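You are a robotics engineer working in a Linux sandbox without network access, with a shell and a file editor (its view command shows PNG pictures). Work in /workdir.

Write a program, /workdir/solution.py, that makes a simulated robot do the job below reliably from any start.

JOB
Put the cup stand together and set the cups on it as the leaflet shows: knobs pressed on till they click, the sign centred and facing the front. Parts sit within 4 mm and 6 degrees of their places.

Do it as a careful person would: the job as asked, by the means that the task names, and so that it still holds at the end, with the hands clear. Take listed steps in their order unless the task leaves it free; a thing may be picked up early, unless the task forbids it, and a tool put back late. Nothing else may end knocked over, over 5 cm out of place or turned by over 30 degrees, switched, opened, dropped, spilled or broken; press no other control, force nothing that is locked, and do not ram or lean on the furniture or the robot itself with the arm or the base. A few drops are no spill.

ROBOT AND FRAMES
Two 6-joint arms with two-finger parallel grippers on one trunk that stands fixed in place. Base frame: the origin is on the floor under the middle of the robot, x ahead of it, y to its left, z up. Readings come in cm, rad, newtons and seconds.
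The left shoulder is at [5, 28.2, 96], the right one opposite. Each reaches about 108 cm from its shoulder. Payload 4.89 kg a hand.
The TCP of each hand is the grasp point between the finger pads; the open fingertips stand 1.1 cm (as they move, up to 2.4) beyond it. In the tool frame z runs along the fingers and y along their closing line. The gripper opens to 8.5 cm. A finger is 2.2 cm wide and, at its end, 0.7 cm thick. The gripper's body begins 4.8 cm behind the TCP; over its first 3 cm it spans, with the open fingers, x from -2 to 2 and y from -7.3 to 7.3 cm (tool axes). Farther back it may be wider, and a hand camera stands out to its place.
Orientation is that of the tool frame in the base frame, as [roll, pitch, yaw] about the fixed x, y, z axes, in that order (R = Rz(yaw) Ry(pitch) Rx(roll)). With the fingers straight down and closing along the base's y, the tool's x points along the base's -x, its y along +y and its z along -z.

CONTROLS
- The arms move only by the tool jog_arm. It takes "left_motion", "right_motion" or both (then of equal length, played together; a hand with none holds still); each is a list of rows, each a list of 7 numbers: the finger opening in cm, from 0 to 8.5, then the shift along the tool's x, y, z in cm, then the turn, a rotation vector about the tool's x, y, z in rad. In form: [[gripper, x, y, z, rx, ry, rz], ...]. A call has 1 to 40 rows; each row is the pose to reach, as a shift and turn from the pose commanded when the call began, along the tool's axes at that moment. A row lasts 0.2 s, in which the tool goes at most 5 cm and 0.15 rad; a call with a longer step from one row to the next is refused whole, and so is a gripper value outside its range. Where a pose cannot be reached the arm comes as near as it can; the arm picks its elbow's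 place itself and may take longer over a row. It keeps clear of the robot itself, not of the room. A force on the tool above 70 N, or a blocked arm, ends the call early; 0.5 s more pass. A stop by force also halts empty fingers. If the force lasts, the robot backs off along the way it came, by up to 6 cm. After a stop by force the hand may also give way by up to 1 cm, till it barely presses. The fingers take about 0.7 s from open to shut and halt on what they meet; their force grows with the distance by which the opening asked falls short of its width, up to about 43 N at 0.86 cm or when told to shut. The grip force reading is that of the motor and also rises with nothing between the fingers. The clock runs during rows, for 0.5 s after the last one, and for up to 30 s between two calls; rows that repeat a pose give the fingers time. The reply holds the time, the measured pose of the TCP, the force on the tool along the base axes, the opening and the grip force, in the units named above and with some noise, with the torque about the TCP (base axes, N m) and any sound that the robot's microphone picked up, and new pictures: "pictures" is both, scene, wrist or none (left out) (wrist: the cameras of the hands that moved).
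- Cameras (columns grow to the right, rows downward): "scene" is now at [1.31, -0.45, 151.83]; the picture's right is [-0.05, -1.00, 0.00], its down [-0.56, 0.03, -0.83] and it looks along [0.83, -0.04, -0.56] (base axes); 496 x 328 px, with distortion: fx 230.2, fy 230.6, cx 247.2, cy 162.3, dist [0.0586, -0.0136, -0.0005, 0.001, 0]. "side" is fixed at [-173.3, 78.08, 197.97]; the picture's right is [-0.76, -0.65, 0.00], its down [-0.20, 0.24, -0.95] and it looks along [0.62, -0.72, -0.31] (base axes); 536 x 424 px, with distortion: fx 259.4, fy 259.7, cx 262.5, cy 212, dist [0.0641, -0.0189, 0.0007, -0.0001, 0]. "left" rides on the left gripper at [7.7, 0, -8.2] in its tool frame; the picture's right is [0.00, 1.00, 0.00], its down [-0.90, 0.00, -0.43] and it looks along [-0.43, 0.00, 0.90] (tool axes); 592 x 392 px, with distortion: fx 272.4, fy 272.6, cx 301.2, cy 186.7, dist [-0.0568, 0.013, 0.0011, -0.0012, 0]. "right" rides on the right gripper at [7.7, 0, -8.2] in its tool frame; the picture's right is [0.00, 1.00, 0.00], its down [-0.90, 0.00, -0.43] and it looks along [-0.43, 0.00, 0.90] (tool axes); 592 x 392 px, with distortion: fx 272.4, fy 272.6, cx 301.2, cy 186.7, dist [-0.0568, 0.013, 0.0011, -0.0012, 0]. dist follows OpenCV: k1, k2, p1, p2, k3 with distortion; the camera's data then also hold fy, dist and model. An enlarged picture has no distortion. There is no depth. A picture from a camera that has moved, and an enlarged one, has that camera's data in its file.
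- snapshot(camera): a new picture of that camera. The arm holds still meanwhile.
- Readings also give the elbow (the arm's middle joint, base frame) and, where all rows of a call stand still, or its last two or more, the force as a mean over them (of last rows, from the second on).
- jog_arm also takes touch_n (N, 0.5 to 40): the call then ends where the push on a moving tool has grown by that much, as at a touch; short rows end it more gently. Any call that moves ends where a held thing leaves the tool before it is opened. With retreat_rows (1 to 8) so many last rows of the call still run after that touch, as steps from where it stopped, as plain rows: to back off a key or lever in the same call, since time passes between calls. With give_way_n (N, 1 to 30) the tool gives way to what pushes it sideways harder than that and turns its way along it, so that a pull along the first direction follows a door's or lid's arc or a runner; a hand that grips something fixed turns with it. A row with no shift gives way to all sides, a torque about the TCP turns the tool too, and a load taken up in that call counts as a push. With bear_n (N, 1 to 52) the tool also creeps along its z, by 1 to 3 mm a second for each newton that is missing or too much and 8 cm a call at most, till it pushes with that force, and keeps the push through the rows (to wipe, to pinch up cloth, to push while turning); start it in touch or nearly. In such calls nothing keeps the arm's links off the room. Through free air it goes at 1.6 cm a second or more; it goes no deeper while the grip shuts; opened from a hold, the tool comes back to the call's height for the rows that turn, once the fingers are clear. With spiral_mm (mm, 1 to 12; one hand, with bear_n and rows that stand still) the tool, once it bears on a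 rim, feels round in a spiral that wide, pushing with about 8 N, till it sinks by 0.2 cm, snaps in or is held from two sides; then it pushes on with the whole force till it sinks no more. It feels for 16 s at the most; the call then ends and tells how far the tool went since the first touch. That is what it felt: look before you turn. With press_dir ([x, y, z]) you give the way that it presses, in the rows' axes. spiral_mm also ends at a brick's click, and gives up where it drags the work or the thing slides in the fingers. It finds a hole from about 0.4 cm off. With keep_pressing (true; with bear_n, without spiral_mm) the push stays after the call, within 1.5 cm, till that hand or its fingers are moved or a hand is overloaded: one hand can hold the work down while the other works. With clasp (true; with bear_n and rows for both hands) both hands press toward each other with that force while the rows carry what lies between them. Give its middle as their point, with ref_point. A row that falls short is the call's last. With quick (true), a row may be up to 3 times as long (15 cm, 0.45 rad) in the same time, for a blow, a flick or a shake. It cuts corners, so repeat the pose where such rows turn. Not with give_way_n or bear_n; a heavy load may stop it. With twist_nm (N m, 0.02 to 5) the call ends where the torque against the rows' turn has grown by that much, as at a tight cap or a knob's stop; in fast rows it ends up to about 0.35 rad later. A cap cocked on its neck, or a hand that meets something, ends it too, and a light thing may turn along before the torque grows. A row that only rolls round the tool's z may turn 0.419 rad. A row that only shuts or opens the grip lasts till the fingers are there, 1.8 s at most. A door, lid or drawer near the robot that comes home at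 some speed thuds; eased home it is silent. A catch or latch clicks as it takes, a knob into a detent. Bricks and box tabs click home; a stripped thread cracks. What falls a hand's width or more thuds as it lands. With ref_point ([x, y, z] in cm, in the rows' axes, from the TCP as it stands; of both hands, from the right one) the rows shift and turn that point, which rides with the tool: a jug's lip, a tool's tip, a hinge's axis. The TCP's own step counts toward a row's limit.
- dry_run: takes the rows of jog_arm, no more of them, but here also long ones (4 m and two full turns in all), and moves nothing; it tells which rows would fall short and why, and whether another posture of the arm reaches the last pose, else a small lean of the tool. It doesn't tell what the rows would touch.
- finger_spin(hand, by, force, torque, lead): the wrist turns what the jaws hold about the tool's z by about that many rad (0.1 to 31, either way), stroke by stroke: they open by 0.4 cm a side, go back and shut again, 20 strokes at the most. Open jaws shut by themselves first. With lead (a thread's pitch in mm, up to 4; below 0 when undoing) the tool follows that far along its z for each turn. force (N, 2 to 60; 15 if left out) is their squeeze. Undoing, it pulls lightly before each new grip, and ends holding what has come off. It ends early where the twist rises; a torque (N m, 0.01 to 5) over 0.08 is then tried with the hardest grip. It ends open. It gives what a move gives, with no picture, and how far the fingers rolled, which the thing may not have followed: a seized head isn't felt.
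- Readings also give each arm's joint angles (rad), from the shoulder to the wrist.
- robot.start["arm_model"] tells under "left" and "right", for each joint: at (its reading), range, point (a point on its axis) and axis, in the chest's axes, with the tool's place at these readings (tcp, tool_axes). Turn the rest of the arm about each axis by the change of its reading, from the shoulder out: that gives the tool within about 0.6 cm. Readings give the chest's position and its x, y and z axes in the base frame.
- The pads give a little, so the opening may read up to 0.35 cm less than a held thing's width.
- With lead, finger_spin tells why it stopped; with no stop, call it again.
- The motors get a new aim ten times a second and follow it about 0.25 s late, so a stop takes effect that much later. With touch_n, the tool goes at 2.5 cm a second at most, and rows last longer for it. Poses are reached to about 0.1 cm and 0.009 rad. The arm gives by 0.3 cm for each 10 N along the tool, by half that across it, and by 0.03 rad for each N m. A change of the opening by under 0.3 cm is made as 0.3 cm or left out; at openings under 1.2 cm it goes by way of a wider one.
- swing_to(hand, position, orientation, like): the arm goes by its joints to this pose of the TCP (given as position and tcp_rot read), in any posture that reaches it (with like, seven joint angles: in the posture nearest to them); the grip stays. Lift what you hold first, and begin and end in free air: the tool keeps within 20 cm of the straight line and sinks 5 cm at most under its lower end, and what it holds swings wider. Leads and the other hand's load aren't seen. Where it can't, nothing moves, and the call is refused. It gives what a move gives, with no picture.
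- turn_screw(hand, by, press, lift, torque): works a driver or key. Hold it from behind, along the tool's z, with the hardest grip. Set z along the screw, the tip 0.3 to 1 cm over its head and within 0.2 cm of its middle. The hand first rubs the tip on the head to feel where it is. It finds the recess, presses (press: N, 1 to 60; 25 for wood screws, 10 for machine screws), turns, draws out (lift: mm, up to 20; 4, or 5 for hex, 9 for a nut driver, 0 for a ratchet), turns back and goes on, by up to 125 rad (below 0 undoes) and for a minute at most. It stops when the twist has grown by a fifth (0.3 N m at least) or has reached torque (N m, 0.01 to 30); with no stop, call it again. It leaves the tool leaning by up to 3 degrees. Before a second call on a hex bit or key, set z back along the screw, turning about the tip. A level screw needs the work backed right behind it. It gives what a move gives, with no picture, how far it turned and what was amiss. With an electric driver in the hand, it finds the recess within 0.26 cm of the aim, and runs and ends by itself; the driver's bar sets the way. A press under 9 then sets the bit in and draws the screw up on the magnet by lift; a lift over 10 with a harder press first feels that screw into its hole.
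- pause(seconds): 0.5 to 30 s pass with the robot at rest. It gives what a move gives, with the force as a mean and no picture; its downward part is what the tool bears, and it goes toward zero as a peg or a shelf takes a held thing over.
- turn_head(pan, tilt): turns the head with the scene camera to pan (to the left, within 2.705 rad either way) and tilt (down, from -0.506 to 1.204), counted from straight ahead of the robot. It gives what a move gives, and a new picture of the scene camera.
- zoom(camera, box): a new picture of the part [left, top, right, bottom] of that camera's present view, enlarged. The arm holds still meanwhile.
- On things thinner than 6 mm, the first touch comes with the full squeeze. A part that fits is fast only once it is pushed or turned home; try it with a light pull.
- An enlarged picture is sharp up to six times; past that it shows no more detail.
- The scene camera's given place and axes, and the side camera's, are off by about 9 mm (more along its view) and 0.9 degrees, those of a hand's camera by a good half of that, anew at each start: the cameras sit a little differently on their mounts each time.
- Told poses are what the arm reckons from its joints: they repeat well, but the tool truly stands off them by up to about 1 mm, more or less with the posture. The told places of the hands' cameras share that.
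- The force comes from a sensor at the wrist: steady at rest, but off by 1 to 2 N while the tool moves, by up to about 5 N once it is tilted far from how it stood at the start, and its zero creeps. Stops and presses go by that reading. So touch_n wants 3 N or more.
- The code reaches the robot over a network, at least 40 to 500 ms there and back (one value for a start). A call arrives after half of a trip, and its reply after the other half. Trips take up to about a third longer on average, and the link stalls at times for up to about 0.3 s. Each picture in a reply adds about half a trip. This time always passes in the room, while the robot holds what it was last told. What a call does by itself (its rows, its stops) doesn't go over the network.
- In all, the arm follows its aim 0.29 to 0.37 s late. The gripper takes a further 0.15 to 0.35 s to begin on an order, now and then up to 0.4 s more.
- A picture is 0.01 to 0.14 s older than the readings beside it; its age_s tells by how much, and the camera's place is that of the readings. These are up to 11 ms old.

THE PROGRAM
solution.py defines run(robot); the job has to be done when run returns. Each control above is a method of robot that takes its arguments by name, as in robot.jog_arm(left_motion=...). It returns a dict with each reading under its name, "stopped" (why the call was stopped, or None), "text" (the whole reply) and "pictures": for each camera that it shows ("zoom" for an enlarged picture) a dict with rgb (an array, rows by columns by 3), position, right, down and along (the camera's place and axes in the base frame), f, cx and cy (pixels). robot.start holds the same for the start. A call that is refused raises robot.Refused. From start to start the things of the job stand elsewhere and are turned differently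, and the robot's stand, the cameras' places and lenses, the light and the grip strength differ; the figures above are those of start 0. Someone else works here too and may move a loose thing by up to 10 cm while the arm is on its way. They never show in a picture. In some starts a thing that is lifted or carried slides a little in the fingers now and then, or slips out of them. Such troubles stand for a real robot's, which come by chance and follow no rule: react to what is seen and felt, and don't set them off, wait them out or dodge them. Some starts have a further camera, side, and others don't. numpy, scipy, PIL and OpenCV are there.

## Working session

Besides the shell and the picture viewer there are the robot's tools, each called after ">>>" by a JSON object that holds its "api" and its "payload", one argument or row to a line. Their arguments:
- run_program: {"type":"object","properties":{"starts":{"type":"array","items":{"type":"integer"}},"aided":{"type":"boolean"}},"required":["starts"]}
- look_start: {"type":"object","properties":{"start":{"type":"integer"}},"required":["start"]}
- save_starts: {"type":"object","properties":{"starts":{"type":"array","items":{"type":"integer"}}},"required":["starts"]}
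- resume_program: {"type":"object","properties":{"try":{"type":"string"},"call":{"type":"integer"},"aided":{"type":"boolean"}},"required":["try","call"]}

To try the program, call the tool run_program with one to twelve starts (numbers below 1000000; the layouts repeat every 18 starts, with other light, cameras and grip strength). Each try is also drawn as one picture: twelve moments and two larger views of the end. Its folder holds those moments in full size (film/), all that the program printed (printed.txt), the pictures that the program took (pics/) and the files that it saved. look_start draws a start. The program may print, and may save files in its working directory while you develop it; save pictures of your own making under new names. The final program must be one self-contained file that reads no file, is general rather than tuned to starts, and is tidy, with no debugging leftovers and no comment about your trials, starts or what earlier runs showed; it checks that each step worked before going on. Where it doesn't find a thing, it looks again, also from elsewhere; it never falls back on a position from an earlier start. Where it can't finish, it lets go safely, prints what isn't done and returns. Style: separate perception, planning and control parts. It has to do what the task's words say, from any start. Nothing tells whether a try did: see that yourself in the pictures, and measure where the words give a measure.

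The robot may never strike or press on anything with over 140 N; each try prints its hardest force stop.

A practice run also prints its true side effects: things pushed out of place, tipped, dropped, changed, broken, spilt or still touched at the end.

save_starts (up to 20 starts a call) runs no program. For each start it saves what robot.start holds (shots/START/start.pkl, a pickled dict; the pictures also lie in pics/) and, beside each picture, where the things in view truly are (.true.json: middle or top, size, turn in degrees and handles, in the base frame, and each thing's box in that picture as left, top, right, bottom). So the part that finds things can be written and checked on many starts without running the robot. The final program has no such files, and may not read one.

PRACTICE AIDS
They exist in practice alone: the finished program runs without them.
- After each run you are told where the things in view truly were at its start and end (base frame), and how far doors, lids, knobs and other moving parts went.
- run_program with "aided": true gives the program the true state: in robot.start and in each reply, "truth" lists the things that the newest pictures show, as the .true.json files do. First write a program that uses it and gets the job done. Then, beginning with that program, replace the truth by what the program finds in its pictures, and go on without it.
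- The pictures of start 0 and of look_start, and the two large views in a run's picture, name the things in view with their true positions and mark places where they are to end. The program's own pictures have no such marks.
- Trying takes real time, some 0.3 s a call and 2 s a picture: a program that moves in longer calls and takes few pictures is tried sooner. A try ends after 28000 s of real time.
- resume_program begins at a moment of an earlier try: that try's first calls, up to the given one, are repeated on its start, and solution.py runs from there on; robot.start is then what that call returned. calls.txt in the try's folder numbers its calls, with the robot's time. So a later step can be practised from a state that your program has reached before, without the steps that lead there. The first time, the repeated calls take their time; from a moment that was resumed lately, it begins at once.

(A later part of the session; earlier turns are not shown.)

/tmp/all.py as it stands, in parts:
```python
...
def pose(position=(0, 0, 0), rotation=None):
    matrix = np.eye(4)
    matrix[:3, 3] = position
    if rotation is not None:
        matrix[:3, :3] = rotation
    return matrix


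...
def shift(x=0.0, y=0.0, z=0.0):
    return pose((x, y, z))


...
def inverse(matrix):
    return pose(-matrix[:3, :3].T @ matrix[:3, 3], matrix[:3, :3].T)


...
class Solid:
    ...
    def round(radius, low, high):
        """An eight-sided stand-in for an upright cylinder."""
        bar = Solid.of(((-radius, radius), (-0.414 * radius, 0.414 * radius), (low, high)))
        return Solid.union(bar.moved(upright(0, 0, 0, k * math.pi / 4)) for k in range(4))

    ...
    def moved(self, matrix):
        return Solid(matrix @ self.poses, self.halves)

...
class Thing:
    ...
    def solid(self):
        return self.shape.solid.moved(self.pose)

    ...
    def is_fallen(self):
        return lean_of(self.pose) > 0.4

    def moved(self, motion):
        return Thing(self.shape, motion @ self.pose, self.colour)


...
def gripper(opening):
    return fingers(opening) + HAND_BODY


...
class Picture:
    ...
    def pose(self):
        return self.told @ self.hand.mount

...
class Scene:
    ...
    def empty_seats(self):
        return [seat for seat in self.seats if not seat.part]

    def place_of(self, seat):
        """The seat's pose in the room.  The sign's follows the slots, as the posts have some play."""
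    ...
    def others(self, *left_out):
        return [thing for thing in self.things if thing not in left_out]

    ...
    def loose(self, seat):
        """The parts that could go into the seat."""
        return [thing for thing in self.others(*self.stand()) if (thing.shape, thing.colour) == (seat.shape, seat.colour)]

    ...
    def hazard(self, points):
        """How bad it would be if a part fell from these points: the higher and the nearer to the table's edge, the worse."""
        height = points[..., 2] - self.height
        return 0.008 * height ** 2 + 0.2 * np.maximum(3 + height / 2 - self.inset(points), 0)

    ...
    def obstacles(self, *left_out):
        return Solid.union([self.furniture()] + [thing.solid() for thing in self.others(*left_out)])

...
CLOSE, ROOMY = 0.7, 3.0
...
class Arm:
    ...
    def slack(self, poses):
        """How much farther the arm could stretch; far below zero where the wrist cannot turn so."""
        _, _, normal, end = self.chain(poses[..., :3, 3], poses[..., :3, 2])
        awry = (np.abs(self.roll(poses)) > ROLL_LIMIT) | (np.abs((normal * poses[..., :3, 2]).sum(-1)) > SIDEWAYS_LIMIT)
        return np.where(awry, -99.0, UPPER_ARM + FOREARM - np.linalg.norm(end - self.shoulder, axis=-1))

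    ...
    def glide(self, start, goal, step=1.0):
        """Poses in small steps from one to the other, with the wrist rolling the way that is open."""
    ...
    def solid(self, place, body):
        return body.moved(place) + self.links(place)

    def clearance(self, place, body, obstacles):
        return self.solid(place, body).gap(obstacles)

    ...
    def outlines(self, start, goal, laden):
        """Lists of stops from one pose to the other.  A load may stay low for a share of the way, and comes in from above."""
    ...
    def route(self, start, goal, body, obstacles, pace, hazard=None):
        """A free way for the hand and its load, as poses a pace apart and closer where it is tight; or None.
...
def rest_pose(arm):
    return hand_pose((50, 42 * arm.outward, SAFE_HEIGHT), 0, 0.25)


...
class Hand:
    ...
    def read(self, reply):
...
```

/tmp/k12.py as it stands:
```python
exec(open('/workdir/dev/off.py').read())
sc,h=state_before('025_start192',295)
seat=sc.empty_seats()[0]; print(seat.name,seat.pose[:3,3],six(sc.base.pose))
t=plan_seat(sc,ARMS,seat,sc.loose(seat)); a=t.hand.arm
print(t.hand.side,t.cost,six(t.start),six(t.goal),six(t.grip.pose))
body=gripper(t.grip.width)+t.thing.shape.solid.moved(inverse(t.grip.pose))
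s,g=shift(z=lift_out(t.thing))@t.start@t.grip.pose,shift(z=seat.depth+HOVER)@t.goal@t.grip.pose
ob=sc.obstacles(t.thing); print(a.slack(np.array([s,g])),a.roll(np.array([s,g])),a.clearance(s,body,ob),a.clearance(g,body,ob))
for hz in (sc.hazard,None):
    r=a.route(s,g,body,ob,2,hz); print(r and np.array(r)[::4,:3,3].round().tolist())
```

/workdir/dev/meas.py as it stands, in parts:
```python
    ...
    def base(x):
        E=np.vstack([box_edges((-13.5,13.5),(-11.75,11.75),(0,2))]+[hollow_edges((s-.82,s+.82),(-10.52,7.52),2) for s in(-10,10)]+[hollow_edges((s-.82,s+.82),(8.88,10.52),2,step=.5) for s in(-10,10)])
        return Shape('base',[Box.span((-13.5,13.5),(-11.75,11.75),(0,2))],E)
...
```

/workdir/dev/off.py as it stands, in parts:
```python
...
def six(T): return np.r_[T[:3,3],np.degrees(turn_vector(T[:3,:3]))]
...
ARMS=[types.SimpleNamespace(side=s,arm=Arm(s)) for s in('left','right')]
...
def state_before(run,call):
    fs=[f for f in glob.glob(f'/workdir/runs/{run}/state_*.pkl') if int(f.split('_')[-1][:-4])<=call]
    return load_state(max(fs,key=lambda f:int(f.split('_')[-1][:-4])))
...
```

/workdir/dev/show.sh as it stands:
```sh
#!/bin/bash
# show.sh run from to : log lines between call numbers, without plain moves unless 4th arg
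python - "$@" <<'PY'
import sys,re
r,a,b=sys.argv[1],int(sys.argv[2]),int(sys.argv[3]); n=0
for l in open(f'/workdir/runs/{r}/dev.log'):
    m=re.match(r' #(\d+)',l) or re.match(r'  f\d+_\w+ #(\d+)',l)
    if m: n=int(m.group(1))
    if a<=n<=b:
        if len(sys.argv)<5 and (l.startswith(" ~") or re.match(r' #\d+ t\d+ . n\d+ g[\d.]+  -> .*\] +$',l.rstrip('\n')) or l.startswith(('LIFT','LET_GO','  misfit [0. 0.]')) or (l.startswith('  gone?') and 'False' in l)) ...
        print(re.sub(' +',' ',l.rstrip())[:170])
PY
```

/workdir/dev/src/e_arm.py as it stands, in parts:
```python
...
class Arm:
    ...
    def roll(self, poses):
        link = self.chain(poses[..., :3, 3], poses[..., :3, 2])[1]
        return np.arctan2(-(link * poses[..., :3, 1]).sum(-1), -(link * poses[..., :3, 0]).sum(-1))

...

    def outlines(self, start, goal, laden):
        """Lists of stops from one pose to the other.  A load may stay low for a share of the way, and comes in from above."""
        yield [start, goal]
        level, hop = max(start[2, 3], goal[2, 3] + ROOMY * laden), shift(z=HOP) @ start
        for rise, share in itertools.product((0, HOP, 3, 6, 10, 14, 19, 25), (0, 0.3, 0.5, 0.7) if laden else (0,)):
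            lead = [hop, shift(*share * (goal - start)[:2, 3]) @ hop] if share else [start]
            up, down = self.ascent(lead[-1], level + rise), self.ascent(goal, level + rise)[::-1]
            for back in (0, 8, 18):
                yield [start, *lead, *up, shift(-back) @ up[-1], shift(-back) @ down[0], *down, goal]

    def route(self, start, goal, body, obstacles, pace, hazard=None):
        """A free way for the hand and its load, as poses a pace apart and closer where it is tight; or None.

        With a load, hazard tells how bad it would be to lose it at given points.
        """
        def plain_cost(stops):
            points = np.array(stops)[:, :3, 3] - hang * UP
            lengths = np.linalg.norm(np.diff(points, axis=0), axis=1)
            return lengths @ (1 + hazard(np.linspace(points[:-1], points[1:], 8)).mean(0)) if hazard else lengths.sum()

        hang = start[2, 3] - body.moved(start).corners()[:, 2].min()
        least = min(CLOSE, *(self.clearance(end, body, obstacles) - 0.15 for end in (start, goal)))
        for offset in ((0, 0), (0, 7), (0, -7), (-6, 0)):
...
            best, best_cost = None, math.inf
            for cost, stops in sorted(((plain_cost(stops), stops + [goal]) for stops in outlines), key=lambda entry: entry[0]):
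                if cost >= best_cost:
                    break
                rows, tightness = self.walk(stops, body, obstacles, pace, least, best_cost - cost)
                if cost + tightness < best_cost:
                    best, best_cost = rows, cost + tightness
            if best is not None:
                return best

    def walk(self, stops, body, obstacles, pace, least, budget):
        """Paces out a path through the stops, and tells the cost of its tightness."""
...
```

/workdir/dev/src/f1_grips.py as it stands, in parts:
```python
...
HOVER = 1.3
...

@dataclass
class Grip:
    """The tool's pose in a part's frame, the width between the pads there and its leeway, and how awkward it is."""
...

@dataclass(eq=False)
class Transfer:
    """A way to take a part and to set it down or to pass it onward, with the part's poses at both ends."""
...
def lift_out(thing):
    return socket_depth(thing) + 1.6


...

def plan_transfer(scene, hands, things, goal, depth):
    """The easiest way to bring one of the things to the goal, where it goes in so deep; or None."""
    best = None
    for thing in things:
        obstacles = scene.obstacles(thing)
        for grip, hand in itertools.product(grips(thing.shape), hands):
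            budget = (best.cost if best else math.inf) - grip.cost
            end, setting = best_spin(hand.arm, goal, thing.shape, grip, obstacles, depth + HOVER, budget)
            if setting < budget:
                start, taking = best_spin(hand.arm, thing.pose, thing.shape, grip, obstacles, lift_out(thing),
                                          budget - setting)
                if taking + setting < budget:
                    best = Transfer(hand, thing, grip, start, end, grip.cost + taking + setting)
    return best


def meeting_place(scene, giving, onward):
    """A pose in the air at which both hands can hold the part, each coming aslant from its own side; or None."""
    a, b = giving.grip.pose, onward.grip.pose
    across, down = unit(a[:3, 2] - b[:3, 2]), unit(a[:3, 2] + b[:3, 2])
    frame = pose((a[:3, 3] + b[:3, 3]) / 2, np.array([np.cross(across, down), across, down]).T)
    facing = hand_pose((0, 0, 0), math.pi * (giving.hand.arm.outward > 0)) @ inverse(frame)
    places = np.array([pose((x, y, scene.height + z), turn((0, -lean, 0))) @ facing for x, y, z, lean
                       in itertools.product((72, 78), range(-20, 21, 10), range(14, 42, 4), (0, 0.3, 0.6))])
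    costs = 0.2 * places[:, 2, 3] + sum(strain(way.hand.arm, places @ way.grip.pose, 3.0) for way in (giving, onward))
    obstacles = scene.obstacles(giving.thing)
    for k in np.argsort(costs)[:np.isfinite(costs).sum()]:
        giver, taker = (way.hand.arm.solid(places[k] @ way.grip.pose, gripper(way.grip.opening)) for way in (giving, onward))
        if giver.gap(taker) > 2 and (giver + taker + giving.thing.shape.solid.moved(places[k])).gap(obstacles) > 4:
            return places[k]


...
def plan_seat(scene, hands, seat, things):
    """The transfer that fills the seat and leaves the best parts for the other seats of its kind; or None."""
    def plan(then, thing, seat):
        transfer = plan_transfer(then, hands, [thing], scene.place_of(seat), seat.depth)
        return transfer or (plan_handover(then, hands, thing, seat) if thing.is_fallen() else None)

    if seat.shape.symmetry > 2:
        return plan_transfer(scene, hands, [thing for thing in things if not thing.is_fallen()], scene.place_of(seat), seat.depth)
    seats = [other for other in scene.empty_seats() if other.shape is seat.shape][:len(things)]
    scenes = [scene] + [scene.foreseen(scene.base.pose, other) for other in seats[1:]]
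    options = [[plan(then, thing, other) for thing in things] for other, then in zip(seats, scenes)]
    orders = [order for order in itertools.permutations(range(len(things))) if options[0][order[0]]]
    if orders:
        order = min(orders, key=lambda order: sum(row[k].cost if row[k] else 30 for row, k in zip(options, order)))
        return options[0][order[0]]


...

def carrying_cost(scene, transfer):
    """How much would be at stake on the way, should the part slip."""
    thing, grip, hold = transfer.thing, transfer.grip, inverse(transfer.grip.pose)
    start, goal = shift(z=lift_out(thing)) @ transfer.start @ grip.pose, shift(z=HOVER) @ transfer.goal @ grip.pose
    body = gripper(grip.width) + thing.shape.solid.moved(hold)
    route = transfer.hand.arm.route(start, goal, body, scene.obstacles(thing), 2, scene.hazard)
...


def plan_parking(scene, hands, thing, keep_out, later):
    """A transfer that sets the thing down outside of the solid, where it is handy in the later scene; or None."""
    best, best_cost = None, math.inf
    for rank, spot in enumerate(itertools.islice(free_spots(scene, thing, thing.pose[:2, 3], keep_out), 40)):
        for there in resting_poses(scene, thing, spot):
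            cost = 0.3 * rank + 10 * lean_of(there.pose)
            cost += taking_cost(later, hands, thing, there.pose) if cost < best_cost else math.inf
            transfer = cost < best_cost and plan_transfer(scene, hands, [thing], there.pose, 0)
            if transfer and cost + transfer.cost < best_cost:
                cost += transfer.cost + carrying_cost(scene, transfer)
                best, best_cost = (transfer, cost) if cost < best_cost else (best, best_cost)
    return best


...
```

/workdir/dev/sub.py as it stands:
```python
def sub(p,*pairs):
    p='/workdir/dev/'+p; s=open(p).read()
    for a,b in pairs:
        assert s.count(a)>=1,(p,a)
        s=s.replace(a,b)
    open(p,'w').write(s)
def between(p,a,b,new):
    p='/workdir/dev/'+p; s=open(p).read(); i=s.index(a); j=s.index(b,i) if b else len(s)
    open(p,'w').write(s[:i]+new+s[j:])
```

```bash
cd /workdir && sed -i 's/295)/300)/' /tmp/k12.py && cat >> /tmp/k12.py <<'E'
o=ARMS[0].arm; ob2=ob+o.solid(rest_pose(o),gripper(3.5))
print('with other',a.route(s,g,body,ob2,2,sc.hazard) is not None)
least=min(CLOSE,*(a.clearance(e,body,ob)-.15 for e in (s,g))); print(least)
for laden in (True,False):
  for stops in list(a.outlines(s,g,laden))[::(12 if laden else 3)]:
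    P=np.concatenate([a.glide(p,q) for p,q in zip(stops,stops[1:]) if not np.allclose(p,q)])
    gaps=[a.clearance(p,body,ob) for p in P]; k=np.argmin(gaps)
    who=min(sc.others(t.thing),key=lambda x:a.clearance(P[k],body,x.solid()))
    print(laden,P[:,2,3].max().round(1),'slack',a.slack(P).min().round(2),'gap',round(gaps[k],2),k,len(P),P[k,:3,3],who.name)
E
python /tmp/k12.py; dev/show.sh 025_start184 386 470 | cut -c1-190 | grep -v "_cup\|_shelf\|_knob"
```

```text
post [-10.    9.7   0.4] [ 81.49 -12.6   73.02   0.     0.   -87.78]
right 4.593575987750573 [ 74.23 -38.05  73.52   0.     0.   -89.95] [90.79 -2.24 73.42  0.    0.   92.22] [   0.      0.18   18.07  118.03 -118.03   17.84]
[12.06  3.13] [0.12 2.88] 1.599999999999996 1.3000000000000131
None
None
with other False
0.7
True 95.2 slack 3.13 gap -3.93 40 122 [ 79.85 -26.02  94.93] shelf
True 97.4 slack -3.66 gap -3.4 181 190 [85.62 -2.24 97.39] shelf
True 98.9 slack -3.66 gap -3.4 183 194 [85.62 -2.24 98.89] shelf
True 100.4 slack -3.66 gap -3.2 29 196 [ 85.75 -12.98  96.69] shelf
True 103.4 slack -3.66 gap -3.2 29 203 [ 85.75 -12.98  96.69] shelf
True 107.4 slack -3.66 gap -3.2 29 211 [ 85.75 -12.98  96.69] shelf
True 111.4 slack -3.66 gap -3.2 29 220 [ 85.75 -12.98  96.69] shelf
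True 116.4 slack -3.66 gap -3.2 29 231 [ 85.75 -12.98  96.69] shelf
True 122.4 slack -3.66 gap -3.2 29 247 [ 85.75 -12.98  96.69] shelf
False 95.2 slack 3.13 gap -3.93 40 122 [ 79.85 -26.02  94.93] shelf
False 95.2 slack 2.93 gap -3.4 149 156 [85.62 -2.24 95.19] shelf
False 96.7 slack 2.55 gap -3.4 151 160 [85.62 -2.24 96.69] shelf
False 98.2 slack 2.14 gap -3.4 152 162 [85.62 -2.24 98.19] shelf
False 101.2 slack 1.24 gap -2.3 154 168 [ 84.62  -2.24 101.19] shelf
False 105.2 slack 1.2 gap -0.3 158 176 [ 84.35  -2.84 105.19] knob
False 109.2 slack 1.2 gap 0.66 172 183 [ 89.69  -2.68 103.81] shelf
False 114.2 slack 1.2 gap 0.32 182 193 [ 89.36  -2.83 103.39] shelf
False 120.2 slack 1.2 gap 0.14 195 205 [ 89.18  -2.91 102.76] shelf
 #386 t1050 r n6 g3.3 {'touch_n': 5.0} -> [ 74.18 -22.41 90.63] op 3.33 F [-0.5, -0.2, 0.7] T [0.02, -0.03, 0.03]
 #390 t1066 r n14 g0.0 {'touch_n': 12.5} -> [ 85.85 -11.57 94.45] op 1.6 F [-0.4, -0.5, 1.0] T [0.06, -0.06, 0.04] stopped in row 14 (right hand): TOUCH
SETBACK stopped in row 14 (right hand): the force on the tool changed by as much as was asked; the commanded pose now lies on the row's line, as far along as the tool got
LAY_DOWN
PUT_DOWN [ 74.23 -22.42 73.49]
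 #394 t1080 r n7 g0.0 {'touch_n': 12.5} -> [ 74.29 -22.38 93.91] op 1.6 F [0.1, -0.5, 0.0] T [0.11, -0.1, 0.01]
 f073_heldpost #395 sup 0.94/0.80 n 58 d [-0.08 0.06 0.1 0.1 2.22 -0.02] OK
 peck #399-402 at [ 0.03 -0. 3.23] h 2.27 end [ 0.06 -0.05 2.27] F [-0.5 -0.6 4.9] Ty -0.11
 peck #406-407 at [ 0.27 -0.05 4.4 ] h 4.26 end [ 0.3 -0.06 4.26] F [-0.4 -0.8 0.3] Ty -0.09 T
 peck #411-414 at [ 0.12 -0.05 6.5 ] h 2.27 end [ 0.13 -0. 2.27] F [-0.3 -0.6 4.8] Ty -0.10
LAY_DOWN
LOOK_AGAIN
 f074_base #426 sup 0.93/0.87 n 2544 d [ 0.07 0. 0. 0. 0. -0.07] OK
 f075_rack #426 sup 0.93/0.89 n 534 d [-0.15 -0.03 0. 0. 0. -0.73] OK
 f076_signholder #426 sup 0.64/0.57 n 473 d [-0.04 0.01 0. 0. 0. -0.25] OK
SEARCH
 face 0.3784046173095703
 f083_sign #428 sup 1.00/1.00 n 110 d [-0.07 0. 0. 0. 0. 0.23] OK
 things 23 missing [] empty 8
FILL post [10. 9.7 0.4]
BRING post right cost 2.9 grip [ 0. 0. 17.1] tilt 0.00 post [10. 9.7 0.4]
TAKE post right cost 2.9 grip [ 0. 0. 17.1] tilt 0.00
 f084_post #430 sup 0.97/0.97 n 78 d [ 0. -0.01 0. 0. 0. 0.05] OK
 #432 t1160 r n7 g3.3 {'touch_n': 5.0} -> [ 74.26 -22.16 90.58] op 3.28 F [-0.6, -0.7, 0.6] T [0.11, -0.07, 0.03]
 #436 t1177 r n14 g0.0 {'touch_n': 12.5} -> [ 85.89 -11.64 93.37] op 1.6 F [-0.7, -0.9, 0.1] T [0.14, -0.09, 0.02]
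LINE_UP post [10. 9.7 0.4]
 f085_heldpost #437 sup 0.83/0.79 n 56 d [-0.05 -0.03 -0.02 -0.05 -0.05 0. ] OK
 f086_base #437 sup 0.87/0.87 n 252 d [-0.07 -0.04 0. 0. 0. 0.03] OK
INSERT post [10. 9.7 0.4]
 peck #443-451 at [-0.13 0.05 2.88] h 0.02 end [-0.06 0.02 0.02] F [-0.2 -0.5 1.1] Ty -0.07 T
 SEATED post right True 11 [ 0.02 -0.03 0.02] toolx [1. 0. 0.]
SITS_WELL post [10. 9.7 0.4]
 f087_base #457 sup 0.81/0.76 n 457 d [-0. 0.02 0. 0. 0. -0.08] OK
 f088_post #457 sup 0.98/0.96 n 138 d [ 0.05 0.07 -0.02 0.08 0.05 -0.2 ] OK
 misfit [0.08 0.22]
FILL sign [ 0. 9.7 17.15]
BRING sign left cost 3.5 grip [-4.17 0. 4.16] tilt 0.30 sign [ 0. 9.7 17.15]
TAKE sign left cost 3.5 grip [-4.17 0. 4.16] tilt 0.30
 #460 t1234 l n10 g2.2 {'touch_n': 12.5} -> [ 65.59 -29.37 82.21] op 2.21 F [0.8, 0.2, 0.2] T [0.0, 0.13, -0.07]
 f089_sign #461 sup 0.99/0.99 n 97 d [0.08 0.14 0. 0. 0. 0.02] OK
 #463 t1238 l n6 g2.2 {'touch_n': 5.0} -> [ 65.86 -29.39 77.82] op 2.21 F [0.7, -0.3, 0.8] T [0.1, 0.11, -0.07]
LINE_UP sign [ 0. 9.7 17.15]
 f090_heldsign #467 sup 0.99/0.85 n 62 d [ 0.02 0.03 -0.01 0.08 0.09 0.04] OK
 f091_base #467 sup 0.87/0.83 n 405 d [ 0.1 0.07 -0. 0. 0. -0.04] OK
INSERT sign [ 0. 9.7 17.15]
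```

```bash
cd /workdir && cat > /tmp/e3.py <<'E'
exec(open('/workdir/dev/sub.py').read())
sub('src/e_arm.py',('''        for offset in ((0, 0), (0, 7), (0, -7), (-6, 0)):
            outlines = self.outlines(start, shift(*offset) @ goal, hazard is not None)
            best, best_cost = None, math.inf
''','''        for beside in self.entries(goal):
            if self.walk([beside, goal], body, obstacles, pace, least, math.inf)[0] is None:
                continue
            outlines, best, best_cost = self.outlines(start, beside, hazard is not None), None, math.inf
'''),('''    def outlines(self, start''','''    def entries(self, goal):
        """The poses by which the hand may come down to the goal: that itself, then others on its level, farther and farther off."""
        yield goal
        homeward = math.atan2(*(self.shoulder - goal[:3, 3])[1::-1])
        for distance, angle in itertools.product((7, 14, 28), sorted(np.arange(-7, 8) * math.pi / 12, key=abs)):
            yield shift(distance * math.cos(homeward + angle), distance * math.sin(homeward + angle)) @ goal

    def outlines(self, start'''))
sub('src/f1_grips.py',('@dataclass\nclass Grip','@dataclass(eq=False)\nclass Grip'),
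('''def plan_transfer(scene, hands, things, goal, depth):
    """The easiest way to bring one of the things to the goal, where it goes in so deep; or None."""
''','''def plan_transfer(scene, hands, things, goal, depth, barred=()):
    """The easiest way, of those not barred, to bring one of the things to the goal, where it goes in so deep; or None."""
'''),
('''            budget = (best.cost if best else math.inf) - grip.cost
            end, setting''','''            if (hand, thing, grip) in barred:
                continue
            budget = (best.cost if best else math.inf) - grip.cost
            end, setting'''),
('''def meeting_place(''','''def carrying_cost(scene, transfer, depth):
    """How much would be at stake on the way, should the part slip; infinite if there is no free way."""
    thing, grip, hold = transfer.thing, transfer.grip, inverse(transfer.grip.pose)
    start, goal = shift(z=lift_out(thing)) @ transfer.start @ grip.pose, shift(z=depth + HOVER) @ transfer.goal @ grip.pose
    body = gripper(grip.width) + thing.shape.solid.moved(hold)
    route = transfer.hand.arm.route(start, goal, body, scene.obstacles(thing), 2, scene.hazard)
    return math.inf if route is None else 0.8 * scene.hazard((np.array(route) @ hold)[:, :3, 3]).sum()


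def plan_carrying(scene, hands, things, seat):
    """The easiest transfer of one of the things to the seat for which there is also a free way; or None."""
    barred = []
    while len(barred) < 10:
        transfer = plan_transfer(scene, hands, things, scene.place_of(seat), seat.depth, barred)
        if not transfer or carrying_cost(scene, transfer, seat.depth) < math.inf:
            return transfer
        barred.append((transfer.hand, transfer.thing, transfer.grip))


def meeting_place('''),
('''        transfer = plan_transfer(then, hands, [thing], scene.place_of(seat), seat.depth)
''','''        transfer = plan_carrying(then, hands, [thing], seat)
'''),
('''        return plan_transfer(scene, hands, [thing for thing in things if not thing.is_fallen()], scene.place_of(seat), seat.depth)
''','''        return plan_carrying(scene, hands, [thing for thing in things if not thing.is_fallen()], seat)
'''),
("carrying_cost(scene, transfer)\n                best,","carrying_cost(scene, transfer, 0)\n                best,"))
between('src/f1_grips.py','def carrying_cost(scene, transfer):','def plan_parking','')
E
python /tmp/e3.py && cat > /tmp/k12.py <<'E'
exec(open('/workdir/dev/off.py').read())
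sc,h=state_before('025_start192',300)
seat=sc.empty_seats()[0]; print(seat.name,seat.pose[:3,3],six(sc.base.pose))
t0=time.time(); t=plan_seat(sc,ARMS,seat,sc.loose(seat)); a=t.hand.arm; print(time.time()-t0)
print(t.hand.side,t.cost,six(t.start),six(t.goal),six(t.grip.pose))
body=gripper(t.grip.width)+t.thing.shape.solid.moved(inverse(t.grip.pose))
s,g=shift(z=lift_out(t.thing))@t.start@t.grip.pose,shift(z=seat.depth+HOVER)@t.goal@t.grip.pose
ob=sc.obstacles(t.thing); print(a.slack(np.array([s,g])),a.roll(np.array([s,g])),a.clearance(s,body,ob),a.clearance(g,body,ob))
t0=time.time(); r=a.route(s,g,body,ob,2,sc.hazard); print(time.time()-t0, r and np.array(r)[::4,:3,3].round().tolist(), np.round([a.clearance(p,body,ob) for p in r[::4]],1))
E
python /tmp/k12.py; grep -n "def plan_seat" -A18 dev/src/f1_grips.py
```

```text
post [-10.    9.7   0.4] [ 81.49 -12.6   73.02   0.     0.   -87.78]
12.596982479095459
right 4.593575987750573 [ 74.23 -38.05  73.52   0.     0.   -89.95] [90.79 -2.24 73.42  0.    0.   92.22] [   0.      0.18   18.07  118.03 -118.03   17.84]
[12.06  3.13] [0.12 2.88] 1.599999999999996 1.3000000000000131
5.354460000991821 [[74.0, -38.0, 96.0], [70.0, -38.0, 99.0], [65.0, -38.0, 99.0], [59.0, -38.0, 99.0], [57.0, -37.0, 99.0], [58.0, -34.0, 99.0], [59.0, -31.0, 99.0], [60.0, -28.0, 99.0], [61.0, -25.0, 99.0], [61.0, -23.0, 99.0], [62.0, -20.0, 99.0], [63.0, -17.0, 99.0], [64.0, -14.0, 99.0], [65.0, -11.0, 99.0], [66.0, -8.0, 99.0], [67.0, -6.0, 99.0], [68.0, -3.0, 99.0], [69.0, 0.0, 99.0], [70.0, 3.0, 99.0], [74.0, 4.0, 99.0], [82.0, 4.0, 99.0], [89.0, 4.0, 97.0], [90.0, 2.0, 94.0], [91.0, -2.0, 94.0]] [2.5 2.2 1.7 5.  5.  5.  5.  5.  5.  5.  5.  5.  5.  5.  4.9 4.1 3.1 2.8 2.5 3.  2.7 2.7 1.  1.3]
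242:def plan_seat(scene, hands, seat, things):
243-    """The transfer that fills the seat and leaves the best parts for the other seats of its kind; or None."""
244-    def plan(then, thing, seat):
245-        transfer = plan_carrying(then, hands, [thing], seat)
246-        return transfer or (plan_handover(then, hands, thing, seat) if thing.is_fallen() else None)
247-
248-    if seat.shape.symmetry > 2:
249-        return plan_carrying(scene, hands, [thing for thing in things if not thing.is_fallen()], seat)
250-    seats = [other for other in scene.empty_seats() if other.shape is seat.shape][:len(things)]
251-    scenes = [scene] + [scene.foreseen(scene.base.pose, other) for other in seats[1:]]
252-    options = [[plan(then, thing, other) for thing in things] for other, then in zip(seats, scenes)]
253-    orders = [order for order in itertools.permutations(range(len(things))) if options[0][order[0]]]
254-    if orders:
255-        order = min(orders, key=lambda order: sum(row[k].cost if row[k] else 30 for row, k in zip(options, order)))
256-        return options[0][order[0]]
257-
258-
259-def free_spots(scene, thing, near, keep_out=Solid.of(), margin=2.8):
260-    """Spots on the table with room for the thing and, if possible, for a margin; the handiest near a point first."""
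```

```bash
cd /workdir; ls; ls dev dev/src; wc -l dev/src/*.py; cat dev/mk.sh
```

```text
__pycache__
dev
pics
runs
shots
solution.py
start0
dev:
cal0.py
collect.py
drop.py
exp1.py
exp_head.py
fit0.py
lib0.py
meas.py
meas2.py
meas3.py
mk.sh
off.py
res.py
scenes.pkl
sheet.py
show.sh
src
stats.py
sub.py
t_cal.py
t_col.py
t_fallen.py
t_low.py
t_plan.py
t_search.py
util.py
wrap.py

dev/src:
a_geometry.py
b_parts.py
c_picture.py
d1_fit.py
d2_search.py
d2z_swarm.py
d3_scene.py
e_arm.py
f1_grips.py
f2_views.py
g_control.py
h_job.py
   331 dev/src/a_geometry.py
   190 dev/src/b_parts.py
    61 dev/src/c_picture.py
   127 dev/src/d1_fit.py
   196 dev/src/d2_search.py
    89 dev/src/d2z_swarm.py
   400 dev/src/d3_scene.py
   152 dev/src/e_arm.py
   425 dev/src/f1_grips.py
    35 dev/src/f2_views.py
   116 dev/src/g_control.py
   468 dev/src/h_job.py
  2590 total
#!/bin/bash
cd /workdir
if [ "$1" = final ]; then cat dev/src/*.py > solution.py; else cat dev/src/*.py dev/wrap.py $1 > solution.py; fi
python -m py_compile solution.py && python -m pyflakes solution.py 2>/dev/null | grep -v "imported but\|redefinition" | head; wc -l solution.py
```

```bash
cd /workdir; cat dev/src/e_arm.py
```

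```text
# =============================================================================
# PLANNING
# =============================================================================

SLACK = 1.2
CLOSE, ROOMY = 0.7, 3.0
HOP = 1.5


class Arm:
    """What an arm can reach and where its links then are."""

    def __init__(self, side):
        self.shoulder = SHOULDERS[side]
        self.outward = 1 if side == "left" else -1

    def chain(self, position, along):
        """The wrist, the way of its link, the normal of the arm's plane and the forearm's end."""
        wrist = position - HAND_LENGTH * along
        x, y, _ = np.moveaxis(wrist - self.shoulder, -1, 0)
        heading = np.arctan2(y, x) + self.outward * np.arcsin(WRIST_OFFSET / np.maximum(np.hypot(x, y), WRIST_OFFSET))
        normal = np.stack([-np.sin(heading), np.cos(heading), 0 * heading], -1)
        link = unit(np.cross(along, normal))
        return wrist, link, normal, wrist - WRIST_LINK * link + self.outward * WRIST_OFFSET * normal

    def roll(self, poses):
        link = self.chain(poses[..., :3, 3], poses[..., :3, 2])[1]
        return np.arctan2(-(link * poses[..., :3, 1]).sum(-1), -(link * poses[..., :3, 0]).sum(-1))

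    def stretch(self, position, along):
        return np.linalg.norm(self.chain(position, along)[3] - self.shoulder, axis=-1)

    def slack(self, poses):
        """How much farther the arm could stretch; far below zero where the wrist cannot turn so."""
        _, _, normal, end = self.chain(poses[..., :3, 3], poses[..., :3, 2])
        awry = (np.abs(self.roll(poses)) > ROLL_LIMIT) | (np.abs((normal * poses[..., :3, 2]).sum(-1)) > SIDEWAYS_LIMIT)
        return np.where(awry, -99.0, UPPER_ARM + FOREARM - np.linalg.norm(end - self.shoulder, axis=-1))

    def drawn_in(self, place, slack=SLACK):
        """The pose, brought toward the shoulder as far as is needed to reach it."""
        place = place.copy()
        for _ in range(4):
            over = self.stretch(place[:3, 3], place[:3, 2]) + slack - UPPER_ARM - FOREARM
            place[:2, 3] += max(over, 0) * 1.05 * unit(self.shoulder[:2] - place[:2, 3])
        return place

    def links(self, place):
        """The wrist and the forearm as boxes."""
        wrist, link, normal, end = self.chain(place[:3, 3], place[:3, 2])
        way, span = unit(end - self.shoulder), min(norm(end - self.shoulder), UPPER_ARM + FOREARM)
        ahead = (UPPER_ARM ** 2 - FOREARM ** 2 + span ** 2) / (2 * span)
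        elbow = self.shoulder + ahead * way + math.sqrt(max(UPPER_ARM ** 2 - ahead ** 2, 0)) * np.cross(way, normal)
        bend = wrist - WRIST_LINK * link

        def bar(a, b, across, radius):
            along = unit(b - a)
            frame = np.array([along, across, np.cross(along, across)]).T
            return Solid(pose((a + b) / 2, frame)[None], np.array([[norm(b - a) / 2 + radius + 1, radius, radius]]))

        return bar(bend, wrist, place[:3, 2], 4.0) + bar(end, bend, link, 4.0) + bar(elbow, end, normal, 4.0)

    def glide(self, start, goal, step=1.0):
        """Poses in small steps from one to the other, with the wrist rolling the way that is open."""
        ends = np.array([start, goal])
        rolls = self.roll(ends)
        swing = norm(start[:3, 2] - goal[:3, 2]) + abs(rolls[1] - rolls[0]) + apart(start, goal) / 50
        count = max(1, math.ceil(max(norm(goal[:3, 3] - start[:3, 3]), swing / 0.034) / step))
        share = np.arange(1, count + 1)[:, None] / count
        position = start[:3, 3] + share * (goal[:3, 3] - start[:3, 3])
        along = unit(start[:3, 2] + share * (goal[:3, 2] - start[:3, 2]))
        link = self.chain(position, along)[1]
        roll = rolls[0] + share * (rolls[1] - rolls[0])
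        x = -np.cos(roll) * link + np.sin(roll) * np.cross(along, link)
        poses = np.tile(np.eye(4), (count, 1, 1))
        poses[:, :3] = np.stack([x, np.cross(along, x), along, position], -1)
        return poses

    def solid(self, place, body):
        return body.moved(place) + self.links(place)

    def clearance(self, place, body, obstacles):
        return self.solid(place, body).gap(obstacles)

    def ascent(self, place, level):
        """Stops on the way up to a level: straight up as far as the arm reaches, and from there drawn in."""
        column = np.array([shift(z=z) @ place for z in np.linspace(0, level - place[2, 3], 12)])
        reached = np.cumprod(self.slack(column) > SLACK).sum()
        return [*column[reached - 1:reached][:len(column) - reached], self.drawn_in(column[-1])]

    def entries(self, goal):
        """The poses by which the hand may come down to the goal: that itself, then others on its level, farther and farther off."""
        yield goal
        homeward = math.atan2(*(self.shoulder - goal[:3, 3])[1::-1])
        for distance, angle in itertools.product((7, 14, 28), sorted(np.arange(-7, 8) * math.pi / 12, key=abs)):
            yield shift(distance * math.cos(homeward + angle), distance * math.sin(homeward + angle)) @ goal

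    def outlines(self, start, goal, laden):
        """Lists of stops from one pose to the other.  A load may stay low for a share of the way, and comes in from above."""
        yield [start, goal]
        level, hop = max(start[2, 3], goal[2, 3] + ROOMY * laden), shift(z=HOP) @ start
        for rise, share in itertools.product((0, HOP, 3, 6, 10, 14, 19, 25), (0, 0.3, 0.5, 0.7) if laden else (0,)):
            lead = [hop, shift(*share * (goal - start)[:2, 3]) @ hop] if share else [start]
            up, down = self.ascent(lead[-1], level + rise), self.ascent(goal, level + rise)[::-1]
            for back in (0, 8, 18):
                yield [start, *lead, *up, shift(-back) @ up[-1], shift(-back) @ down[0], *down, goal]

    def route(self, start, goal, body, obstacles, pace, hazard=None):
        """A free way for the hand and its load, as poses a pace apart and closer where it is tight; or None.

        With a load, hazard tells how bad it would be to lose it at given points.
        """
        def plain_cost(stops):
            points = np.array(stops)[:, :3, 3] - hang * UP
            lengths = np.linalg.norm(np.diff(points, axis=0), axis=1)
            return lengths @ (1 + hazard(np.linspace(points[:-1], points[1:], 8)).mean(0)) if hazard else lengths.sum()

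        hang = start[2, 3] - body.moved(start).corners()[:, 2].min()
        least = min(CLOSE, *(self.clearance(end, body, obstacles) - 0.15 for end in (start, goal)))
        for beside in self.entries(goal):
            if self.walk([beside, goal], body, obstacles, pace, least, math.inf)[0] is None:
                continue
            outlines, best, best_cost = self.outlines(start, beside, hazard is not None), None, math.inf
            for cost, stops in sorted(((plain_cost(stops), stops + [goal]) for stops in outlines), key=lambda entry: entry[0]):
                if cost >= best_cost:
                    break
                rows, tightness = self.walk(stops, body, obstacles, pace, least, best_cost - cost)
                if cost + tightness < best_cost:
                    best, best_cost = rows, cost + tightness
            if best is not None:
                return best

    def walk(self, stops, body, obstacles, pace, least, budget):
        """Paces out a path through the stops, and tells the cost of its tightness."""
        rows, cost = [], 0.0
        gap = self.clearance(stops[0], body, obstacles)
        for start, goal in zip(stops, stops[1:]):
            if np.allclose(start, goal):
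                continue
            poses, k = self.glide(start, goal), -1
            if self.slack(poses).min() < min(SLACK, *self.slack(np.array([stops[0], stops[-1]]))) - 0.4:
                return None, math.inf
            while k < len(poses) - 1:
                stride = int(np.clip(gap, 1, pace))
                k = min(k + stride, len(poses) - 1)
                gap = self.clearance(poses[k], body, obstacles)
                cost += 2 * stride * max(0.0, ROOMY - gap) ** 2
                if gap < least or cost >= budget:
                    return None, math.inf
                rows.append(poses[k])
        return rows, cost
```

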